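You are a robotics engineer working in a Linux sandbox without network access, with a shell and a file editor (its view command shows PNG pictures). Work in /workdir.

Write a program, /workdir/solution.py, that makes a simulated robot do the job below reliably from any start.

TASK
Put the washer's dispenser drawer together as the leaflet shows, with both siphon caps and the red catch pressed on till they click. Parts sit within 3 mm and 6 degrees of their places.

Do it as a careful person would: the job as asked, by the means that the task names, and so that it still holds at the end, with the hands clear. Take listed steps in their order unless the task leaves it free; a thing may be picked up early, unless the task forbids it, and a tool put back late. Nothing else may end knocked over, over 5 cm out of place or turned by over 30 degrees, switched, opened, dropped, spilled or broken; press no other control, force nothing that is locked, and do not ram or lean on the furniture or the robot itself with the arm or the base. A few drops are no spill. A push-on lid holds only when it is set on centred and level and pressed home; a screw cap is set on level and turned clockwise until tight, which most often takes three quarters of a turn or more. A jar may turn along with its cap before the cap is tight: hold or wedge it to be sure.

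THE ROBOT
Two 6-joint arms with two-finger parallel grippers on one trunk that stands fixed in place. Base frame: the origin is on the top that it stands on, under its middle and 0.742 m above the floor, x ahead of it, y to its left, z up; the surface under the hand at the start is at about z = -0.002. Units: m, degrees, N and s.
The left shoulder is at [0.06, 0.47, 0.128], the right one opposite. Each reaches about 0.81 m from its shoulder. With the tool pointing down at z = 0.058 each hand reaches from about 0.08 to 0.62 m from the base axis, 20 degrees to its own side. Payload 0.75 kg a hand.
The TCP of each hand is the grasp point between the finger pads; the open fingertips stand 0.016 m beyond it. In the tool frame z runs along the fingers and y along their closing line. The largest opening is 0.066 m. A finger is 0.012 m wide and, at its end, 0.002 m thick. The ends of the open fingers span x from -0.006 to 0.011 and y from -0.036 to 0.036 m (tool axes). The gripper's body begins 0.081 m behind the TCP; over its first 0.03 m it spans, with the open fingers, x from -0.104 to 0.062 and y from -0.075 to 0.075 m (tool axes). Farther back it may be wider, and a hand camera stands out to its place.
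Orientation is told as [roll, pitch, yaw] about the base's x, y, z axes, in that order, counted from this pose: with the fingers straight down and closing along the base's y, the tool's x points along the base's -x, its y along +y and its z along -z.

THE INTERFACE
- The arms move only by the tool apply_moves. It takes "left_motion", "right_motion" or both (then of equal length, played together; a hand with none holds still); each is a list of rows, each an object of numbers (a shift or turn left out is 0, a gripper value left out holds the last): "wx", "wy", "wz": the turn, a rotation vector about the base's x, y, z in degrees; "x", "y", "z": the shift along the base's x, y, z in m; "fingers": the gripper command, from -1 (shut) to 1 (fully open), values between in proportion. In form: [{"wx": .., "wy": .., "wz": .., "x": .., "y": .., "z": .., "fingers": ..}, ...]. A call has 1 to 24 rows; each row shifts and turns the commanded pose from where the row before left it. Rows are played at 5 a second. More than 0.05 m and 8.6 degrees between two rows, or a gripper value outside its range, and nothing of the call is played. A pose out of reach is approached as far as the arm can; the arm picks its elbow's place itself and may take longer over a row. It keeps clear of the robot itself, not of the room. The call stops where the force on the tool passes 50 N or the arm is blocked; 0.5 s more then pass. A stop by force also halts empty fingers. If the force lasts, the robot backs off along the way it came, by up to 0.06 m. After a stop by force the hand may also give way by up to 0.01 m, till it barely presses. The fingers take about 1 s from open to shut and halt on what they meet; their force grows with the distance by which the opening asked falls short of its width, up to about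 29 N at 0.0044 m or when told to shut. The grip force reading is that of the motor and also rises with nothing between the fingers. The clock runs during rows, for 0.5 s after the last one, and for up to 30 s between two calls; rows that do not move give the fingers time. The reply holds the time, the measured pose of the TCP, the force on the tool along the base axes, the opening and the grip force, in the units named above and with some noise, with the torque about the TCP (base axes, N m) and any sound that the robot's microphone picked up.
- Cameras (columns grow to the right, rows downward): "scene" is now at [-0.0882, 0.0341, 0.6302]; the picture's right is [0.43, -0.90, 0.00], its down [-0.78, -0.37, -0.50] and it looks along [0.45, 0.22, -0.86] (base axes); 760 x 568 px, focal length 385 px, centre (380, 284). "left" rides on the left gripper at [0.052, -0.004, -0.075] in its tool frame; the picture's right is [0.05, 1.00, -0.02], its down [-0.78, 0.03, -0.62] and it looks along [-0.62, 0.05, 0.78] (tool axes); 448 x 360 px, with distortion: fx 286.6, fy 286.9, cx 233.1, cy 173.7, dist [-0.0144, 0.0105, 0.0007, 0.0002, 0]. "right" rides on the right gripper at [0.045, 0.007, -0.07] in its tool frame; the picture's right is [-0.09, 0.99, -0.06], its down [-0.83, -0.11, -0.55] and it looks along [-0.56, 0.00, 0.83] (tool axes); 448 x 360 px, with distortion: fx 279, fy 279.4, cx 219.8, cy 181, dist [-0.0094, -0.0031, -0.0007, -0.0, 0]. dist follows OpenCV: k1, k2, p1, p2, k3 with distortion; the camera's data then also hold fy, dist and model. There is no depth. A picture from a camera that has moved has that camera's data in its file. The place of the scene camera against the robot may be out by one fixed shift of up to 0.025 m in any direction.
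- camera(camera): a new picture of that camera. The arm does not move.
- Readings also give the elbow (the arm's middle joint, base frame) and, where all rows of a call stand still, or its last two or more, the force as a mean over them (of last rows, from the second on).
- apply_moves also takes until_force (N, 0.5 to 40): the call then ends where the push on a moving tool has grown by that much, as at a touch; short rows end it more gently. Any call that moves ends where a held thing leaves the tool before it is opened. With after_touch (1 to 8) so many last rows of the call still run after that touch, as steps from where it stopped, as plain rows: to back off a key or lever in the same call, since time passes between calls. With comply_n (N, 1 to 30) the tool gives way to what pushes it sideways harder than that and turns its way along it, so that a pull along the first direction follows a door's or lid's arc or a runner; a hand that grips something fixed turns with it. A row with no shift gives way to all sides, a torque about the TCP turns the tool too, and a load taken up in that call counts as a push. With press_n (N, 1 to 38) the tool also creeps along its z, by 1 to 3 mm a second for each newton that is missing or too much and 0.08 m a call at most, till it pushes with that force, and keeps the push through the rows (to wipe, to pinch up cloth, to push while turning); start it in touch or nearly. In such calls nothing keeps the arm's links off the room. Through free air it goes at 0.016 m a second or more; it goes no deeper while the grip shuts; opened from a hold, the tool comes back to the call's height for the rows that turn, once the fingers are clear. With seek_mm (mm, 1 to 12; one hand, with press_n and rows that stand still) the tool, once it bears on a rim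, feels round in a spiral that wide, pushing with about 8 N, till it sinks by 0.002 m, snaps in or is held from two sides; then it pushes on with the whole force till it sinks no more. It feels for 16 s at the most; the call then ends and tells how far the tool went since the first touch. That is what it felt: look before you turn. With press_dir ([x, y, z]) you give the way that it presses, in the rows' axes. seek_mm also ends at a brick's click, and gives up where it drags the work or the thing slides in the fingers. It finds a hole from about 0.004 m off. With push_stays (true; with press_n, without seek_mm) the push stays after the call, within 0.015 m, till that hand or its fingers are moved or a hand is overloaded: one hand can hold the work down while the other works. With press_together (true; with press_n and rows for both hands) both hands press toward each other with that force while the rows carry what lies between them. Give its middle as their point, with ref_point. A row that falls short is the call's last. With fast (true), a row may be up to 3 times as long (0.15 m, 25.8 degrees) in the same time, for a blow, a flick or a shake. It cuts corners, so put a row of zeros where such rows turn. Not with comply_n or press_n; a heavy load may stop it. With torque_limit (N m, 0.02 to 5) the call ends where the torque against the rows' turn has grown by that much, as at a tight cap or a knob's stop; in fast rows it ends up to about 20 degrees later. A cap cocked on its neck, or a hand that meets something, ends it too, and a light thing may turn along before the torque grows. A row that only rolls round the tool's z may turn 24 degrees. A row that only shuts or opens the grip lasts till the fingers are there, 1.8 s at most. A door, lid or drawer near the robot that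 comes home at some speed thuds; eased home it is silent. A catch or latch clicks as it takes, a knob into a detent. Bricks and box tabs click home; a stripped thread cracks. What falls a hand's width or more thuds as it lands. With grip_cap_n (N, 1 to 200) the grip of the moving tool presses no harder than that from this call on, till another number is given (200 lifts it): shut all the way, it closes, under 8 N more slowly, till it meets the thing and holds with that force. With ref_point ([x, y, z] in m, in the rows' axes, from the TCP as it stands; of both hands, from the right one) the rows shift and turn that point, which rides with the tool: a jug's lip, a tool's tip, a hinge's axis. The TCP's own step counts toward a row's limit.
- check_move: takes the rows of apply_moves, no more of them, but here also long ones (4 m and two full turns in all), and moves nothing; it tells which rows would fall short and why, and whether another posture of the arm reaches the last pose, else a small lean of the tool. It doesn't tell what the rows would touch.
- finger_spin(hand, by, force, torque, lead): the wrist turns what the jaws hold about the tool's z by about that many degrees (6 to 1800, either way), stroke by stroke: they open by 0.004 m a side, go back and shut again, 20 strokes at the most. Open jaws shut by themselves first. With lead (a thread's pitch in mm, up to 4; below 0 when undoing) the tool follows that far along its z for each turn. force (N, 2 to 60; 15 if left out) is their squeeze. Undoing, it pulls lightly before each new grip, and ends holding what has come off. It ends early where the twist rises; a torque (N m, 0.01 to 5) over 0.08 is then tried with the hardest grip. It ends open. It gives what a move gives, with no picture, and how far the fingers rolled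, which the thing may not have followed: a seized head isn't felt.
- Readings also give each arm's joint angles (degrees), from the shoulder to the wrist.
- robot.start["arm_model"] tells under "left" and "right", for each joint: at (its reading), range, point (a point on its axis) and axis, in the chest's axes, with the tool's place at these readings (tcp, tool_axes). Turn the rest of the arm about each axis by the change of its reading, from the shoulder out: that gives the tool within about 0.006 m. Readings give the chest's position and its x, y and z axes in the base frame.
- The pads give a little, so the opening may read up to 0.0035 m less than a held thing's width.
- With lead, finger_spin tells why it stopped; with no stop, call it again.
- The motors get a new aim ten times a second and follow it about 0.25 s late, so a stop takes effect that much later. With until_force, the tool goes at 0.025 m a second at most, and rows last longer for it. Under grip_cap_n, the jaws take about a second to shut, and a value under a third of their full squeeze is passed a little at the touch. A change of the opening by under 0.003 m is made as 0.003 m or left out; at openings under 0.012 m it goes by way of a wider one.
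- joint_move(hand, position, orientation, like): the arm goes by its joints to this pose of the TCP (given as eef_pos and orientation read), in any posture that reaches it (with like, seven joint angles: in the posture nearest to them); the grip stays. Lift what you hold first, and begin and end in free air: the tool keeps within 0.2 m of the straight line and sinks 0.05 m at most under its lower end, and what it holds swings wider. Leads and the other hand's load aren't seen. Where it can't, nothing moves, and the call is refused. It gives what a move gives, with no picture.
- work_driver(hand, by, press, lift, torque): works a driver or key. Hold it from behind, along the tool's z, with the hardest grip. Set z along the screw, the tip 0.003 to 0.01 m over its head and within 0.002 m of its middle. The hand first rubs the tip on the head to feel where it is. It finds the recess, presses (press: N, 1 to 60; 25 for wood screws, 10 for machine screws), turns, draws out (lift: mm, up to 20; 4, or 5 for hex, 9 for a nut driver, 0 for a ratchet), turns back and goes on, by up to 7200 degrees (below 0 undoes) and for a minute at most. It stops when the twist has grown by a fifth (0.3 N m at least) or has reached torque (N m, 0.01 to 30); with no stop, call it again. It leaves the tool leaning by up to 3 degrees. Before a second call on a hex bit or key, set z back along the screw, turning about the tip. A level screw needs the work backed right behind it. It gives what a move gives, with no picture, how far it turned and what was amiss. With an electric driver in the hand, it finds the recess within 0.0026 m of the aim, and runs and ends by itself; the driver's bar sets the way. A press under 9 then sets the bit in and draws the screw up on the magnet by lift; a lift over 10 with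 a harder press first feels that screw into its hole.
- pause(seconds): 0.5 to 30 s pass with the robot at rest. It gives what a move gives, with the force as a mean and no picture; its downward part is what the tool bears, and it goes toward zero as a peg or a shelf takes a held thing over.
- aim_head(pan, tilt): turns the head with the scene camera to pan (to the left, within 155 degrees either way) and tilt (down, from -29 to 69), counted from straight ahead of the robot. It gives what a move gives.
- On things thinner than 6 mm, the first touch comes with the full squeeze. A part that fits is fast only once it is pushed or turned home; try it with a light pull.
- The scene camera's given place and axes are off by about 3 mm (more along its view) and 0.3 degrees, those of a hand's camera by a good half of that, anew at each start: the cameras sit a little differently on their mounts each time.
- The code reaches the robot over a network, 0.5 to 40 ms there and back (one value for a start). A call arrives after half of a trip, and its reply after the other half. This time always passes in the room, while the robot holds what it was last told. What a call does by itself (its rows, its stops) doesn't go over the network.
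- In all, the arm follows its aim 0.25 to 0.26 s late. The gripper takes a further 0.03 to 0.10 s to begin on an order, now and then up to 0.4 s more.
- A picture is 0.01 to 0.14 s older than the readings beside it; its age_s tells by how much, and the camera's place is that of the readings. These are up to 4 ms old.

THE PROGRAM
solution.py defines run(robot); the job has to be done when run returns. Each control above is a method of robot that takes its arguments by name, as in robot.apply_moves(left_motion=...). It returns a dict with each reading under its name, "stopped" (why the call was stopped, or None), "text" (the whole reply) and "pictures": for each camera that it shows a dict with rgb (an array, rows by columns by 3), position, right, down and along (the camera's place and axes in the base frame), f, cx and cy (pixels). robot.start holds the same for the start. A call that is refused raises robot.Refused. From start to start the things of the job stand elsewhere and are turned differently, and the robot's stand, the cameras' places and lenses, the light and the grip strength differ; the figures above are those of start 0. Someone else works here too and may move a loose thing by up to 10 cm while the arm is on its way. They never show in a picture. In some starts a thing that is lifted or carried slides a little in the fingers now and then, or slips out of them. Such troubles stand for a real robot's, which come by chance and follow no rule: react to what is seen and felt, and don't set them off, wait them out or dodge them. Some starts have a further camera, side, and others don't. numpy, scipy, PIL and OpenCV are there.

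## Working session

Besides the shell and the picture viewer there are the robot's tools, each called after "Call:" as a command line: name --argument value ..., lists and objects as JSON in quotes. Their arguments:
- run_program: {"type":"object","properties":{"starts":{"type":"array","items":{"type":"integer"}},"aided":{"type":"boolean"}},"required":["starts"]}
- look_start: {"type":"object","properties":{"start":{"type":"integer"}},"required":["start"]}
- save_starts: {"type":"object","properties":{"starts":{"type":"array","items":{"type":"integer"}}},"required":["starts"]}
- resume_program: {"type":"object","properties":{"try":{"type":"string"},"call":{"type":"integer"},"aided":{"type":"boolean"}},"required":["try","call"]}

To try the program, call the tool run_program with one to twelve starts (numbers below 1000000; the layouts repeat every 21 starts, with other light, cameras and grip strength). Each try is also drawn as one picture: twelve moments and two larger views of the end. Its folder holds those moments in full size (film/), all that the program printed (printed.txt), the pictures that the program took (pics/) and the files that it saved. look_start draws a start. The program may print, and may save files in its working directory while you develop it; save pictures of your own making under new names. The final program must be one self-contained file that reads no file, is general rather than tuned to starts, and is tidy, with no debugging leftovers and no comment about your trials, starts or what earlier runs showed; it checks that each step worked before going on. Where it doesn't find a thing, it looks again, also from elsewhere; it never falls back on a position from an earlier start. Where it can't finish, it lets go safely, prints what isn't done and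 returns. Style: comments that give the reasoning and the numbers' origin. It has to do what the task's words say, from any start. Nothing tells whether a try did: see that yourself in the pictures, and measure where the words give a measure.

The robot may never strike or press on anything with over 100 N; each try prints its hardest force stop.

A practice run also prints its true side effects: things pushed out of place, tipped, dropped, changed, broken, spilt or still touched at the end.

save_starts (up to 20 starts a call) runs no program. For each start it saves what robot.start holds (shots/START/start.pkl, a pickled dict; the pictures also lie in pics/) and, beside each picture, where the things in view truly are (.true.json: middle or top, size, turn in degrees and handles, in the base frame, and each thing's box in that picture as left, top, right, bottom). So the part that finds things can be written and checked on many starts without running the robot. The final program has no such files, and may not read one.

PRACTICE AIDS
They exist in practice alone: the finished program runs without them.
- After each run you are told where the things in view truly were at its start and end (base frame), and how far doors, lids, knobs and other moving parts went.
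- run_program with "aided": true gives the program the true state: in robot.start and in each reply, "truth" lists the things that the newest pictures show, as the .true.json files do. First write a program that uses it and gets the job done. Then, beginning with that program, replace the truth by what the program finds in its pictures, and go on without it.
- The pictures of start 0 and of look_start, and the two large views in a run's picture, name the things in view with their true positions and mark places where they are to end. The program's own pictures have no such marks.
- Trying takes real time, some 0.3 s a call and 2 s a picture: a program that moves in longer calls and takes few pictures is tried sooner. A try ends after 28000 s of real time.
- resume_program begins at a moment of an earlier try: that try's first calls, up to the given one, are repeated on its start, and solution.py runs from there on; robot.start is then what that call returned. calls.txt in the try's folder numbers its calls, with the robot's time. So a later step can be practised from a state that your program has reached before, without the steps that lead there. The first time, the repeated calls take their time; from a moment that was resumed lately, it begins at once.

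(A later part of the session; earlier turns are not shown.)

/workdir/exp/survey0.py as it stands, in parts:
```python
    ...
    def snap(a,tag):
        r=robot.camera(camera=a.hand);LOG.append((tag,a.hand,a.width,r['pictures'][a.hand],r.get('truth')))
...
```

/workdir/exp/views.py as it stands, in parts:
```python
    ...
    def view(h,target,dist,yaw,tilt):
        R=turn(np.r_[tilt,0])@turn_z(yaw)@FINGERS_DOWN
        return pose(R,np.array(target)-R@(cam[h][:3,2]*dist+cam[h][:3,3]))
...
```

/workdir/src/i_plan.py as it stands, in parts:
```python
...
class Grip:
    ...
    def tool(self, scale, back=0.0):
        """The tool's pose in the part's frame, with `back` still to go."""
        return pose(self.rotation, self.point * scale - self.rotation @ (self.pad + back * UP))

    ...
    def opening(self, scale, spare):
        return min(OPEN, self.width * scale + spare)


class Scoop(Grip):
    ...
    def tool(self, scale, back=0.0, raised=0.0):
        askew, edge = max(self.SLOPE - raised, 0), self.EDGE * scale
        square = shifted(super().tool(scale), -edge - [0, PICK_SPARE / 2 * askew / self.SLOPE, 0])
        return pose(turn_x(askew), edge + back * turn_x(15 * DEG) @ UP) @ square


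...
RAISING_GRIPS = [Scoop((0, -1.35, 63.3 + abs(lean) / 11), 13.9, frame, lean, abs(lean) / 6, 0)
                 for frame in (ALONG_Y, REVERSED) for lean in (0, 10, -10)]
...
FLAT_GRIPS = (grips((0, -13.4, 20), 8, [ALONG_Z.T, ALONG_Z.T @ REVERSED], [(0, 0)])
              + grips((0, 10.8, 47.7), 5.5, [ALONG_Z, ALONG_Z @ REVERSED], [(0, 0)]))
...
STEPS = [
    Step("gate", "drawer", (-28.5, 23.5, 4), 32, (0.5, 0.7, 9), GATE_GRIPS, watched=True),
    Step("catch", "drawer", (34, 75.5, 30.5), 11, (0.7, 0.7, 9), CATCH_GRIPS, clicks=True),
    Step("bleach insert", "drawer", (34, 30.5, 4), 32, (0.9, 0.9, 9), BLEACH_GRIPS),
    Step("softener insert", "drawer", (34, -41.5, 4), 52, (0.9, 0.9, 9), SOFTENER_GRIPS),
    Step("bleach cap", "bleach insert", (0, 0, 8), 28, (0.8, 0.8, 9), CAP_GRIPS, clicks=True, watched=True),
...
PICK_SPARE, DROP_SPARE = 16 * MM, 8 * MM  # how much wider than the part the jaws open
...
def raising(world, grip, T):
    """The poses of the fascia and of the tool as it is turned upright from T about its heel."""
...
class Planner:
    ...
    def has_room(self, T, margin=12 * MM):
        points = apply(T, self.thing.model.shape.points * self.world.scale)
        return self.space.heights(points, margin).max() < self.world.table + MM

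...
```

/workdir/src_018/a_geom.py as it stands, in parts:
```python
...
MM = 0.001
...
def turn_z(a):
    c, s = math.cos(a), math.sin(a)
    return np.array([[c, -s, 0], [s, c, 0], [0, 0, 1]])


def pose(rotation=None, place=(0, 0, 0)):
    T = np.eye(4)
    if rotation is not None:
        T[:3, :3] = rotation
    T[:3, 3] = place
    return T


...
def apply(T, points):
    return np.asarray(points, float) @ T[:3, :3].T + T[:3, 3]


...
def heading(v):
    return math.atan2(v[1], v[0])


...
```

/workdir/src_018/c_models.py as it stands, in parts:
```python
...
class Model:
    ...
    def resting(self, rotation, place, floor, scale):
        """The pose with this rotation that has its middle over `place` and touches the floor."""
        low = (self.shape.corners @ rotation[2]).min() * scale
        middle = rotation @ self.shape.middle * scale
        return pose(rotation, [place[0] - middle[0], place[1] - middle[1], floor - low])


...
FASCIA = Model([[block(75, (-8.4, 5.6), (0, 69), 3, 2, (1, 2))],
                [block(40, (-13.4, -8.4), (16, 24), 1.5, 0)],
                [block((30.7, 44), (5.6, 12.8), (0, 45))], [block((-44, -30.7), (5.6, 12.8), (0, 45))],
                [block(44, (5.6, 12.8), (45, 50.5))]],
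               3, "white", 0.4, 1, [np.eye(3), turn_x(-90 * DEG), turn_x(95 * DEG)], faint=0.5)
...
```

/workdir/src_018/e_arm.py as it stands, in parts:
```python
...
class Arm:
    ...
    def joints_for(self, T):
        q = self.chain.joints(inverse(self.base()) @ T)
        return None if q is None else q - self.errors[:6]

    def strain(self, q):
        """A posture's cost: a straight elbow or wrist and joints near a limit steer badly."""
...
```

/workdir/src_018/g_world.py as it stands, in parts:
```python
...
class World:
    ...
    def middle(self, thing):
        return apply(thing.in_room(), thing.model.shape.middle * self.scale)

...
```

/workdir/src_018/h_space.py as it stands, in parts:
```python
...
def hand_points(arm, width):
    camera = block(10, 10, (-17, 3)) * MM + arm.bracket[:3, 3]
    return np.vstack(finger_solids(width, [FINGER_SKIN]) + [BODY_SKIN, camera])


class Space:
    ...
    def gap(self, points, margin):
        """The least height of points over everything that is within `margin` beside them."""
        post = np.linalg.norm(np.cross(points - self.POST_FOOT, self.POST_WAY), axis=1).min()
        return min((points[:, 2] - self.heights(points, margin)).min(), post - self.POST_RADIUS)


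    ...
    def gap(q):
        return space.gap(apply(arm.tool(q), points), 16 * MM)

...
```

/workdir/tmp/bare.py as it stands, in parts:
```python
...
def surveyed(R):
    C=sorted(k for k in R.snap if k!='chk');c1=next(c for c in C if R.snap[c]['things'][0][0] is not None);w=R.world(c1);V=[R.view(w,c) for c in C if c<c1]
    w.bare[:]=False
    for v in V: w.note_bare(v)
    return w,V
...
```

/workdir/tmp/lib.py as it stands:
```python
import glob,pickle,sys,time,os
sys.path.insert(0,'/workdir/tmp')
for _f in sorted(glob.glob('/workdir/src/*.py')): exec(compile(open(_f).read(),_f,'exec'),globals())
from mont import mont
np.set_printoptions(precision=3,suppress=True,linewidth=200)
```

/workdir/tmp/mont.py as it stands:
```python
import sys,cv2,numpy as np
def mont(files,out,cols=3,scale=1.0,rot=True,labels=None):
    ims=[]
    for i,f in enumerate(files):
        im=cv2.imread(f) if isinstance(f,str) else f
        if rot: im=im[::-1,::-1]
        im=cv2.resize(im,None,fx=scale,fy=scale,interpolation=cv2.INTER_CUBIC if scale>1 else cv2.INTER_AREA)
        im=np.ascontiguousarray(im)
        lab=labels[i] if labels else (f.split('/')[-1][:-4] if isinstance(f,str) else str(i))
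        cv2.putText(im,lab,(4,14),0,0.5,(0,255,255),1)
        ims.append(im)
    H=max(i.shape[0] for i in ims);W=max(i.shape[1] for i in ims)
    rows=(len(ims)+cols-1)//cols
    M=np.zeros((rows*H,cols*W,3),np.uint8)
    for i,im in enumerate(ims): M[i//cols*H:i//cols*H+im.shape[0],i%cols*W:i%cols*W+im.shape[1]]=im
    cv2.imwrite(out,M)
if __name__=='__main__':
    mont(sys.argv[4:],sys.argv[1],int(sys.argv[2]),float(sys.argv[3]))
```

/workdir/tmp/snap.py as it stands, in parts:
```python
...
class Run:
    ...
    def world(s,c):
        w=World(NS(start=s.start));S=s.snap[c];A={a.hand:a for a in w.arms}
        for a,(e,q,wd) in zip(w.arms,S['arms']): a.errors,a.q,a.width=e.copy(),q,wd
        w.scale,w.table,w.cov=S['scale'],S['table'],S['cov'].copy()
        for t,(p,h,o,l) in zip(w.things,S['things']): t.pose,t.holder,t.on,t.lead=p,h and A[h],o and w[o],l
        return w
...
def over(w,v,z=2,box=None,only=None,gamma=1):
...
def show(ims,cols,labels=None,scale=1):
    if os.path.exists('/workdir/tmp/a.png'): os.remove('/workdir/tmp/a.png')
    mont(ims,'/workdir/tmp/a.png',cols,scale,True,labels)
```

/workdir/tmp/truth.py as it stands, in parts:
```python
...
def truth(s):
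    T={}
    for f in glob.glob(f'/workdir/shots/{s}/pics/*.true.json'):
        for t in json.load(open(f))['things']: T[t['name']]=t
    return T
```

```bash
cd /workdir && cat src/e_arm.py src/j_place.py && cat tmp/snap.py
```

```text
# ----------------------------------------------------------------------------------------
# Driving a soft arm
# ----------------------------------------------------------------------------------------

class Trouble(Exception):
    """A step didn't go as planned; whoever catches this looks again and decides anew."""


class Impossible(Exception):
    """The job can't be finished."""


OPEN = 0.066
ROW_KEYS, ROW_UNITS = ("x", "y", "z", "wx", "wy", "wz"), np.repeat([1, DEG], 3)


class Arm:
    """One arm with its gripper and camera.

    `errors` is what the pictures have shown about it: six joint offsets, then shift and turn
    of its base, then shift and turn of its camera. Poses that go in and out are true poses.
    """

    # The motors act as springs (degrees per N m) and stick within a band (degrees) that
    # widens with the load on the shoulder and elbow gears. Measured with slow small steps.
    GIVE = np.array([0.17, 0.165, 0.125, 0.8, 0.5, 1.0]) * DEG
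    STICK = np.array([0.17, 0.25, 0.28, 0.18, 0.21, 0.1]) * DEG
    STICK_BY_LOAD = np.array([0, 0.53, 0.53, 0, 0, 0])

    def __init__(self, robot, hand):
        start = robot.start
        self.robot, self.hand = robot, hand
        self.chain = Chain(start, hand)
        self.bracket = inverse(read_pose(start, hand)) @ Picture(start["pictures"][hand]).told
        self.errors = np.zeros(18)
        # What the commands still lack: a shift and a turn, joint offsets, and wider bands.
        self.trim = np.zeros(18)
        self.trim_cov = np.diag(np.repeat([2 * MM, 0.2 * DEG, 0.1 * DEG], [3, 3, 12]) ** 2)
        self.barred = []  # postures in which the robot would meet itself
        self.snaps = 0
        self._read(start)
        self.command = self.chain.tool(self.q + self._lag(self.q, np.zeros(6)))

    def _read(self, reply):
        rough = self.chain.from_reading(reply[self.hand + "_joint angles"])
        fine = self.chain.joints(read_pose(reply, self.hand), rough)
        self.q = rough if fine is None or np.abs(fine - rough).max() > 3 * DEG else fine
        self.force = np.array(reply[self.hand + "_force"])
        self.width = reply[self.hand + "_width"]
        self.snaps += bool(re.search("heard:.*(snap|click)", reply.get("text", "")))

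    def base(self):
        rotation, shoulder = turn(self.errors[9:12]), self.chain.shoulder
        return pose(rotation, shoulder + self.errors[6:9] - rotation @ shoulder)

    def mount(self):
        return nudged(self.bracket, self.errors[12:])

    def tool(self, q=None):
        return self.base() @ self.chain.tool((self.q if q is None else q) + self.errors[:6])

    def joints_for(self, T):
        q = self.chain.joints(inverse(self.base()) @ T)
        return None if q is None else q - self.errors[:6]

    def strain(self, q):
        """A posture's cost: a straight elbow or wrist and joints near a limit steer badly."""
        if q is None or self.chain.room(q) < 4 * DEG or q[2] < 22 * DEG or q[4] < 12 * DEG:
            return math.inf
        if self.barred and np.abs(self.barred - q).max(1).min() < 6 * DEG:
            return math.inf
        slack = np.array([self.chain.room(q) / 20, (q[2] - 15 * DEG) / 45, q[4] / 40]) / DEG
        return 6 * np.sum(np.maximum(1 - slack, 0) ** 2)

    def _lag(self, q, way, push=0.0):
        """How far the command has to lead joints that move that way and push down so hard."""
        T, points, axes = self.chain.frames(q)
        # Weights (N) that act at the elbow, the wrist and the TCP stand for the links' masses.
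        loads = [(2, points[2], 6.9), (3, points[3], 9.0), (6, T[:3, 3], 2.75 - push)]
        sag = np.zeros(6)
        for joints, point, weight in loads:
            sag[:joints] += weight * np.cross(point - points, axes)[:joints, 2] * self.GIVE[:joints]
        return way * (self.STICK + self.STICK_BY_LOAD * np.abs(sag)) - sag + self._terms(q, way) @ self.trim

    def _terms(self, q, way):
        return np.c_[np.linalg.pinv(self.chain.jacobian(q), 0.01), np.eye(6), np.diag(way)]

    def _learn(self, short, way, travel):
        """A Kalman step for the trim from how far the joints fell short of their aim."""
        root = math.sqrt(min(travel, 1) + 0.01)
        drift = np.repeat([0.15 * MM, 0.01 * DEG, 0.07 * DEG * root, 0.02 * DEG * root], [3, 3, 6, 6])
        self.trim_cov += np.diag(drift ** 2)
        H = self._terms(self.q, way)
        # A joint that wasn't sent anywhere may stand anywhere in its band, and tells nothing.
        noise = H[:, :6] @ spread_of(0.4, 0.1) @ H[:, :6].T + np.diag(np.where(np.abs(way) == 1, 0.1 * DEG, 1) ** 2)
        gain = self.trim_cov @ H.T @ np.linalg.inv(H @ self.trim_cov @ H.T + noise)
        self.trim += gain @ short
        self.trim_cov -= gain @ H @ self.trim_cov

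    def _play(self, rows, **options):
        for first in range(0, len(rows), 24):
            try:
                reply = self.robot.apply_moves(**{self.hand + "_motion": rows[first:first + 24]}, **options)
            except self.robot.Refused as refusal:
                raise Trouble(str(refusal)) from refusal
            self._read(reply)
            for row in rows[first:first + 24]:
                self.command = nudged(self.command, [row.get(key, 0) for key in ROW_KEYS] * ROW_UNITS)
            if reply["stopped"]:
                self.command = read_pose(reply, self.hand)
                raise Trouble(reply["stopped"])
            if "out of reach" in reply["text"]:
                raise Trouble("the %s arm fell short" % self.hand)

    def _rows(self, aims, split=True):
        rows, at = [], self.command
        for aim in map(self.chain.tool, aims):
            step = difference(aim, at) / ROW_UNITS
            n = 1 + split * int(max(np.linalg.norm(step[:3]) / 0.049, np.linalg.norm(step[3:]) / 8.5))
            rows += [dict(zip(ROW_KEYS, (step / n).tolist()))] * n
            at = aim
        return rows

    def refusals(self, path):
        """Asks the robot at which of some 16 points of a path the arm would fall short."""
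        points = path[::-(len(path) // 17 + 1)][::-1]
        rows = self._rows([q + self._lag(q, np.zeros(6)) for q in points], split=False)
        text = self.robot.check_move(**{self.hand + "_motion": rows})["text"]
        listed = re.search(r"fall short: row ([\d, ]+)", text)
        numbers = re.findall(r"\d+", listed.group(1)) if listed else []
        return [str(n + 1) in numbers for n in range(len(rows))]

    def reaches(self, T):
        q = self.joints_for(T)
        if q is not None and self.refusals(list(np.linspace(self.q, q, 7)[1:]))[-1]:
            self.barred.append(q)
        return self.strain(q) < math.inf

    def follow(self, path, free=True, **options):
        """Go through these joint readings. In free air, learn from what is left over."""
        before = self.q
        ways = np.clip(np.diff([before] + list(path), axis=0) / (0.08 * DEG), -1, 1)
        # The first aim only takes up the slack, so that all joints set off together.
        aims = [before + self._lag(before, 0.7 * ways[0])]
        aims += [q + self._lag(q, way) for q, way in zip(path, ways)]
        self._play(self._rows(aims + aims[-1:]), **options)
        if free:
            short = np.clip(path[-1] - self.q, -DEG, DEG)
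            stuck = np.abs(self.q - before) < 0.03 * DEG
            short[stuck] += 0.2 * DEG * ways[-1, stuck]
            self._learn(short, ways[-1], np.abs(self.q - before).max())

    def line(self, T, step=0.015):
        """Joint readings along the straight way to T."""
        start = self.tool()
        way = difference(T, start)
        n = int(max(np.linalg.norm(way[:3]) / step, np.linalg.norm(way[3:]) / (4 * DEG))) + 1
        path = [self.joints_for(nudged(start, way * k / n)) for k in range(1, n + 1)]
        if any(q is None or self.chain.room(q) < 0 for q in path) \
                or np.abs(np.diff([self.q] + path, axis=0)).max() > 40 * DEG:
            raise Trouble("a pose is out of reach")
        return path

    def move(self, T, step=0.015, free=True):
        """Straight to T. A long way down ends at a touch; 20 N is well above the joints' friction."""
        guard = {"until_force": 20} if T[2, 3] < self.tool()[2, 3] - 8 * MM else {}
        self.follow(self.line(T, step), free, **guard)

    def miss(self, T, point):
        """How far that point of the tool is from where it would be at T."""
        return apply(self.tool(), point) - apply(T, point)

    def push(self, T, force):
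        """Bear straight down from T with about that force."""
        q = self.joints_for(T)
        way = np.linalg.solve(self.chain.jacobian(q), [0, 0, -2 * MM, 0, 0, 0]) / (0.15 * DEG)
        self._play(self._rows([q + self._lag(q, np.clip(way, -1, 1), force)]))

    def fingers(self, width, rows=2):
        self._play([{"fingers": float(np.clip(2 * width / OPEN - 1, -1, 1))}] * rows)


# ----------------------------------------------------------------------------------------
# Lowering a part into its seat
# ----------------------------------------------------------------------------------------

class Descent:
    """Takes a held part down to the pose target(), whose rim it meets `mouth` above that."""

    def __init__(self, world, thing, target, mouth):
        self.world, self.thing, self.arm = world, thing, thing.holder
        self.target, self.mouth = target, mouth
        self.offset = np.zeros(3)
        self.onlooker = None  # the other arm, if its camera watches from the side

    def look(self):
        if self.onlooker is None:
            return self.world.look(self.arm)
        # Seen from the hand that holds it, the fascia is white on white and only misleads.
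        self.world.look(self.arm, without=self.world["fascia"])
        return self.world.look(self.onlooker)

    def aim(self, rise):
        return shifted(self.target() @ pose(None, self.offset), rise * UP) @ inverse(self.thing.pose)

    def miss(self):
        return self.arm.miss(self.aim(0), self.thing.pose[:3, 3])

    def centre(self, play):
        """Come down to just over the rim. Joints that keep moving one way stick least, so the
        sideways corrections are made on the way down, and from higher up again if need be."""
        rise, lowest = self.miss()[2], self.mouth + 2.5 * MM
        for _ in range(16):
            centred = np.linalg.norm((self.miss() - rise * UP) @ self.target()[:3, :3] / play) < 1
            if rise > lowest:
                rise = max(rise - (4 if centred else 2) * MM, lowest)
            elif centred:
                return
            else:
                rise += 4 * MM
            self.arm.move(self.aim(rise))

    def feel_in(self, way):
        """Shift that way, up against a wall. Then bear down lightly and, while that gains nothing,
        sway along the wall. True once past the rim."""
        for free in (True, False):
            self.offset = self.offset + way / 2
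            self.arm.move(self.aim(self.mouth + 2.5 * MM), free=free)
        sways = [1] * 2 + [-1] * 5 + [1] * 7
        while sways and self.miss()[2] > self.mouth - 11 * MM:
            rise = self.miss()[2]
            self.arm.move(self.aim(rise - 2.5 * MM), free=False)
            if self.miss()[2] > rise - MM:
                self.offset[0] += sways.pop(0) * 1.5 * MM
        return bool(sways)

    def sink(self, guided=False):
        """Go on down till the part bears on something. True if that is the seat. A part that is
        `guided` by its seat already isn't steered any more."""
        arm, held = self.arm, self.thing.pose
        rise, check = self.miss()[2], self.mouth - 3 * MM
        while rise > -12 * MM and self.miss()[2] - rise < 7 * MM and arm.force[2] < 9:
            # On a rim, a part may just swivel between the pads with hardly more force than the
            # joints' friction shows (4 N), so it has to be looked at.
            if rise > 7 * MM and (rise < check or arm.force[2] > 4.3):
                self.look()
                check = check if rise >= check else -1
                if guided:
                    self.offset = self.offset + self.miss() * [1, 1, 0] @ self.target()[:3, :3]
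                if np.linalg.norm(difference(self.thing.pose, held)[3:]) > 4 * DEG:
                    return False
            rise -= 3 * MM
            arm.move(self.aim(rise), free=False)
        return self.miss()[2] < 7 * MM


def bear_down(arm, limit):
    """Push harder and harder from where the tool is, till something snaps in or at `limit` N."""
    snaps, T = arm.snaps, arm.tool()
    for force in range(4, limit + 24, 4):
        arm.push(T, force)
        if arm.snaps > snaps or arm.force[2] > limit:
            break
    arm.push(arm.tool(), 0)
from lib import *
from types import SimpleNamespace as NS
class Run:
    def __init__(s,r):
        s.name=r;s.d='/workdir/runs/%03d_start%s'%(int(r.split('_')[0]),r.split('_')[1]);s.start,s.rec,s.snap=pickle.load(open(s.d+'/rec.pkl','rb'))
    def world(s,c):
        w=World(NS(start=s.start));S=s.snap[c];A={a.hand:a for a in w.arms}
        for a,(e,q,wd) in zip(w.arms,S['arms']): a.errors,a.q,a.width=e.copy(),q,wd
        w.scale,w.table,w.cov=S['scale'],S['table'],S['cov'].copy()
        for t,(p,h,o,l) in zip(w.things,S['things']): t.pose,t.holder,t.on,t.lead=p,h and A[h],o and w[o],l
        return w
    def data(s,c): e=s.rec[c-1];return dict(e[2],rgb=cv2.imdecode(e[2]['rgb'],1))
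    def view(s,w,c):
        S=s.snap[c];i=int(S['hand']=='right');a=w.arms[i];a.q,a.width=S['arms'][i][1:];return View(a,s.data(c),a.width)
    def truth(s,c): return {t['name']:t for t in s.rec[c-1][3] or []}
def over(w,v,z=2,box=None,only=None,gamma=1):
    im=cv2.resize((255*(v.picture.rgb[:,:,::-1]/255)**gamma).astype('u1'),None,fx=z,fy=z,interpolation=cv2.INTER_CUBIC);U=[]
    for th in w.things:
        if th.pose is None: continue
        G=w.expect(v,th)[0];o=Outline(v.picture,th.model,w.scale,G,w.in_front(v,th,G))
        if th.name==box: U=o.uv
        if only and th.name not in only: continue
        for q,r,l in zip(o.uv,o.rim,o.lit): cv2.circle(im,tuple((((q+.5)*z-.5)*16).round().astype(int).tolist()),18,(255,0,255) if r else (0,0,255) if l else (0,255,255),-1,cv2.LINE_AA,4)
    if len(U): a=np.maximum(U.min(0)-15,0)*z;b=(U.max(0)+15)*z;im=im[int(a[1]):int(b[1]),int(a[0]):int(b[0])]
    return im
def show(ims,cols,labels=None,scale=1):
    if os.path.exists('/workdir/tmp/a.png'): os.remove('/workdir/tmp/a.png')
    mont(ims,'/workdir/tmp/a.png',cols,scale,True,labels)
```

```bash
cd /workdir/tmp && export OMP_NUM_THREADS=1 OPENBLAS_NUM_THREADS=1 && cat drops.py && python drops.py 10 && cat bare.py && cat lib.py | head -40
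```

```text
from snap import *
from fake import NAMES
LONG={v[0]:k for k,v in NAMES.items()}
for d in sorted(glob.glob('/workdir/runs/*')):
    n=int(d.split('/')[-1][:3])
    if n<int(sys.argv[1]) or not os.path.exists(d+'/log.txt'): continue
    L=open(d+'/log.txt').read()
    if 'left the tool' not in L and 'thud' not in L: continue
    R=Run('%d_%s'%(n,d.split('start')[1]));seen=0
    for l in L.split('\n'):
        if not l.startswith('['): continue
        c=int(l[1:].split()[0]);m=re.search(r'PICK (.*) (left|right) lean',l)
        if m: name,hand=m[1],m[2]
        if 'in hand' in l: c0=c
        if 'TEXT' in l and ('left the tool' in l or 'thud' in l):
            a,b=R.rec[c0-1][2],R.rec[c-1][2];t=next((R.truth(k)[LONG[name]] for k in range(c+1,len(R.rec)) if R.rec[k-1][0]=='camera' and LONG[name] in R.truth(k)),{})
            print(R.name,c,name,'dt %.0f'%(b['t']-a['t']),'from',np.round(a[hand+'_eef_pos'],2),'at',np.round(b[hand+'_eef_pos'],2),'left' if 'left the tool' in l else '','thud' if 'thud' in l else '','->',t.get('centre'),t.get('tilt'))
10_0 56 gate dt 13 from [ 0.25 -0.04  0.09] at [0.06 0.17 0.23]  thud -> [-0.145, 0.02, 0.002] 86
10_0 476 softener insert dt 34 from [0.35 0.17 0.09] at [0.2  0.28 0.23]  thud -> [0.348, 0.29, 0.021] 180
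10_0 712 fascia dt 90 from [ 0.31 -0.13  0.11] at [ 0.34 -0.04  0.24]  thud -> [0.356, -0.112, 0.011] 90
10_7 98 gate dt 40 from [ 0.38 -0.05  0.08] at [0.22 0.23 0.24]  thud -> [0.259, 0.31, -0.006] 86
13_13 223 bleach insert dt 84 from [0.28 0.47 0.25] at [0.26 0.42 0.08] left  -> [0.26, 0.412, 0.016] 0
13_2 652 fascia dt 9 from [0.43 0.47 0.1 ] at [0.27 0.25 0.25] left thud -> [0.332, 0.219, 0.006] 90
15_2 100 fascia dt 56 from [ 0.2  -0.03  0.09] at [0.16 0.24 0.11] left  -> [0.166, 0.237, 0.031] 1
17_9 51 fascia dt 9 from [ 0.26 -0.06  0.1 ] at [0.15 0.08 0.16] left  -> [0.228, -0.165, 0.005] 90
18_15 458 fascia dt 143 from [ 0.28 -0.47  0.25] at [ 0.17 -0.23  0.1 ] left  -> [0.17, -0.226, 0.034] 0
18_15 476 fascia dt 3 from [ 0.18 -0.23  0.1 ] at [ 0.16 -0.06  0.16] left  -> [0.166, -0.052, 0.011] 90
18_6 373 fascia dt 4 from [ 0.2  -0.14  0.09] at [0.2  0.03 0.17] left  -> [0.267, -0.076, 0.009] 90
from snap import *
def surveyed(R):
    C=sorted(k for k in R.snap if k!='chk');c1=next(c for c in C if R.snap[c]['things'][0][0] is not None);w=R.world(c1);V=[R.view(w,c) for c in C if c<c1]
    w.bare[:]=False
    for v in V: w.note_bare(v)
    return w,V
def draw(R,w):
    H=Space(w).top;im=cv2.applyColorMap(np.uint8(np.clip((H-w.table)/.27,0,1)*255),cv2.COLORMAP_VIRIDIS);T={t['name']:t for e in R.rec if e[0]=='camera' for t in e[3] or []};T.update({t['name']:t for t in R.start['truth']})
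    for t in T.values():
        if t['size'][2]>.08:
            a,b=t['size'][0]/2,t['size'][1]/2;P=np.array([(a,b,0),(-a,b,0),(-a,-b,0),(a,-b,0)])@turn_z((t['yaw'] or 0)*DEG).T+t['centre'];cv2.polylines(im,[cells_of(P)],True,(0,0,255),2)
    return np.ascontiguousarray(im.transpose(1,0,2))
if __name__=='__main__':
    show([draw(R,surveyed(R)[0]) for R in map(Run,sys.argv[1:])],3,sys.argv[1:],.6)
import glob,pickle,sys,time,os
sys.path.insert(0,'/workdir/tmp')
for _f in sorted(glob.glob('/workdir/src/*.py')): exec(compile(open(_f).read(),_f,'exec'),globals())
from mont import mont
np.set_printoptions(precision=3,suppress=True,linewidth=200)
```

```bash
cd /workdir/tmp && export OMP_NUM_THREADS=1 OPENBLAS_NUM_THREADS=1 && cat > t2.py <<'E'
from bare import *
ims=[]
for r in ('18_6','18_15'):
    R=Run(r);b=surveyed(R)[0].bare;C=sorted(k for k in R.snap if k!='chk');c=next(c for c in C[::-1] if R.snap[c]['things'][1][0] is not None and 'fascia panel' in R.truth(c));w=R.world(c);w.bare=b;th=w['fascia'];t=R.truth(c)['fascia panel']
    print(r,c,t,w.scale,w.table,w.middle(w['drawer']))
    ims.append(over(w,R.view(w,c)))
    P=Planner(w,STEPS[-1])
    for rest in (None,FASCIA.rests[2]):
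      if rest is not None: th.pose=FASCIA.resting(turn_z(heading(th.pose[:3,0]))@rest,t['centre'],w.table,w.scale)
      for arm in w.arms:
        for i,g in enumerate(FLAT_GRIPS):
            T=th.pose@g.tool(w.scale);pts=hand_points(arm,g.opening(w.scale,PICK_SPARE));tips=pts[:,2]>-.015;p=apply(T,pts)
            if T[2,2]<0: print(arm.hand,i,T[2,:3],'strain %.1f'%arm.strain(arm.joints_for(T)),'gap %.1f %.1f'%(P.space.gap(p[tips],0)/MM,P.space.gap(p[~tips],.004)/MM))
        for i,g in enumerate(RAISING_GRIPS):
            if isinstance(g,Scoop)==(th.pose[2,1]<0):
                parts,tools=zip(*raising(w,g,th.pose));pts=hand_points(arm,g.opening(w.scale,PICK_SPARE));tips=pts[:,2]>-.015
                print(' raise',arm.hand,i,[('%.1f %.0f %.0f'%(arm.strain(arm.joints_for(T)),P.space.gap(apply(T,pts)[tips],0)/MM,P.space.gap(apply(T,pts)[~tips],.004)/MM)) for T in tools[::6]],P.has_room(parts[-1],.002))
show(ims,2,None,.9)
E
python t2.py
```

```text
18_6 414 {'name': 'fascia panel', 'centre': [0.267, -0.076, 0.009], 'size': [0.14, 0.024, 0.064], 'yaw': -167.0, 'tilt': 90, 'foot_top_z': [-0.003, 0.021]} 0.9312328619056043 -0.003687385380645997 [0.275 0.071 0.022]
left 0 [ 0. -0. -1.] strain 0.6 gap 19.8 52.8
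left 1 [-0.  0. -1.] strain 0.7 gap 19.8 39.1
 raise left 0 ['inf 0 10', 'inf 26 36', 'inf 46 67', '0.0 54 45'] False
 raise left 1 ['inf 0 7', 'inf 26 33', 'inf 46 65', '0.0 54 76'] False
 raise left 2 ['inf 0 8', 'inf 26 34', 'inf 46 66', '0.0 48 39'] False
 raise left 3 ['inf 0 10', 'inf 26 36', 'inf 46 67', '0.0 50 41'] False
 raise left 4 ['inf 0 7', 'inf 26 33', 'inf 46 65', '0.1 43 38'] False
 raise left 5 ['inf 0 8', 'inf 26 34', 'inf 46 66', '0.0 54 49'] False
right 0 [ 0. -0. -1.] strain 0.0 gap 19.8 52.8
right 1 [-0.  0. -1.] strain 0.0 gap 19.8 39.1
 raise right 0 ['0.0 0 10', '0.0 26 36', '1.6 46 67', '0.0 54 45'] False
 raise right 1 ['0.1 0 7', '0.1 26 33', '0.5 46 65', '0.0 54 76'] False
 raise right 2 ['0.0 0 8', '0.0 26 34', '2.8 46 66', '0.0 48 39'] False
 raise right 3 ['0.0 0 10', '0.0 26 36', '0.0 46 67', '0.0 50 41'] False
 raise right 4 ['0.0 0 7', '0.0 26 33', '0.0 46 65', '0.0 43 38'] False
 raise right 5 ['0.0 0 8', '0.1 26 34', '0.3 46 66', '0.0 54 49'] False
left 2 [ 0.     0.087 -0.996] strain 0.0 gap 14.9 30.2
left 3 [-0.    -0.087 -0.996] strain 0.0 gap 14.9 30.2
 raise left 6 ['inf -8 -274', '2.3 8 -182', '0.6 29 -108', 'inf 31 -36'] True
 raise left 7 ['inf -3 -244', 'inf 16 -123', '2.6 36 -47', '1.7 31 17'] True
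 raise left 8 ['inf -8 -250', 'inf 8 -173', 'inf 29 -89', 'inf 31 -12'] True
 raise left 9 ['inf -3 -235', 'inf 16 -123', 'inf 36 -10', '2.3 31 49'] True
right 2 [ 0.     0.087 -0.996] strain 0.0 gap 14.9 30.2
right 3 [-0.    -0.087 -0.996] strain 0.0 gap 14.9 30.2
 raise right 6 ['inf -8 -274', 'inf 8 -182', 'inf 29 -108', '0.8 31 -36'] True
 raise right 7 ['inf -3 -244', 'inf 16 -123', 'inf 36 -42', '0.1 31 22'] True
 raise right 8 ['inf -8 -250', 'inf 8 -173', 'inf 29 -89', '0.1 31 -12'] True
 raise right 9 ['inf -3 -235', 'inf 16 -123', 'inf 36 -10', '0.0 31 49'] True
18_15 538 {'name': 'fascia panel', 'centre': [0.166, -0.052, 0.011], 'size': [0.156, 0.027, 0.072], 'yaw': -1.0, 'tilt': 90, 'foot_top_z': [-0.002, 0.025]} 1.0408463702265276 -0.0024489529443189446 [0.373 0.126 0.026]
left 0 [ 0.003  0.009 -1.   ] strain 0.0 gap 22.6 55.7
left 1 [-0.003 -0.009 -1.   ] strain 0.0 gap 22.6 48.0
 raise left 0 ['2.0 1 12', '2.4 31 41', '0.1 52 74', '3.4 61 95'] True
 raise left 1 ['0.5 2 9', '0.6 31 38', '0.0 52 72', 'inf 62 92'] True
 raise left 2 ['inf 2 10', 'inf 31 39', '0.2 52 72', '1.8 62 93'] True
 raise left 3 ['2.1 1 12', '2.6 31 41', '0.1 52 41', '2.9 61 77'] True
 raise left 4 ['inf 2 8', 'inf 31 19', '0.3 52 19', '1.6 62 63'] True
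 raise left 5 ['0.6 2 10', '2.7 31 39', '0.0 52 66', 'inf 62 93'] True
right 0 [ 0.003  0.009 -1.   ] strain 0.0 gap 22.6 55.7
right 1 [-0.003 -0.009 -1.   ] strain 0.0 gap 22.6 48.0
 raise right 0 ['inf 1 12', 'inf 31 41', '0.0 52 74', '0.0 61 95'] True
 raise right 1 ['inf 2 9', 'inf 31 38', '0.0 52 72', '0.0 62 92'] True
 raise right 2 ['inf 2 10', 'inf 31 39', '0.0 52 72', '0.0 62 93'] True
 raise right 3 ['inf 1 12', 'inf 31 41', '0.0 52 41', '0.0 61 77'] True
 raise right 4 ['inf 2 8', 'inf 31 19', '0.0 52 19', '0.0 62 63'] True
 raise right 5 ['inf 2 10', 'inf 31 39', '0.0 52 66', '0.0 62 93'] True
left 2 [ 0.     0.087 -0.996] strain 0.3 gap 17.2 49.1
left 3 [-0.    -0.087 -0.996] strain 0.2 gap 17.2 49.1
 raise left 6 ['inf -6 -210', 'inf 12 -117', 'inf 34 -41', 'inf 35 31'] True
 raise left 7 ['inf 0 -179', 'inf 20 -67', 'inf 41 13', 'inf 35 32'] True
 raise left 8 ['inf -6 -210', 'inf 12 -117', 'inf 34 -41', 'inf 35 31'] True
 raise left 9 ['inf 0 -179', 'inf 20 -67', 'inf 41 13', 'inf 35 54'] True
right 2 [ 0.     0.087 -0.996] strain 0.0 gap 17.2 49.1
right 3 [-0.    -0.087 -0.996] strain 0.0 gap 17.2 49.1
 raise right 6 ['inf -6 -210', '3.4 12 -117', '1.6 34 -41', '2.6 35 31'] True
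 raise right 7 ['inf 0 -179', 'inf 20 -67', 'inf 41 16', 'inf 35 32'] True
 raise right 8 ['inf -6 -210', '1.3 12 -117', '0.0 34 -41', '1.6 35 31'] True
 raise right 9 ['inf 0 -179', 'inf 20 -67', '2.2 41 16', '2.1 35 54'] True
```

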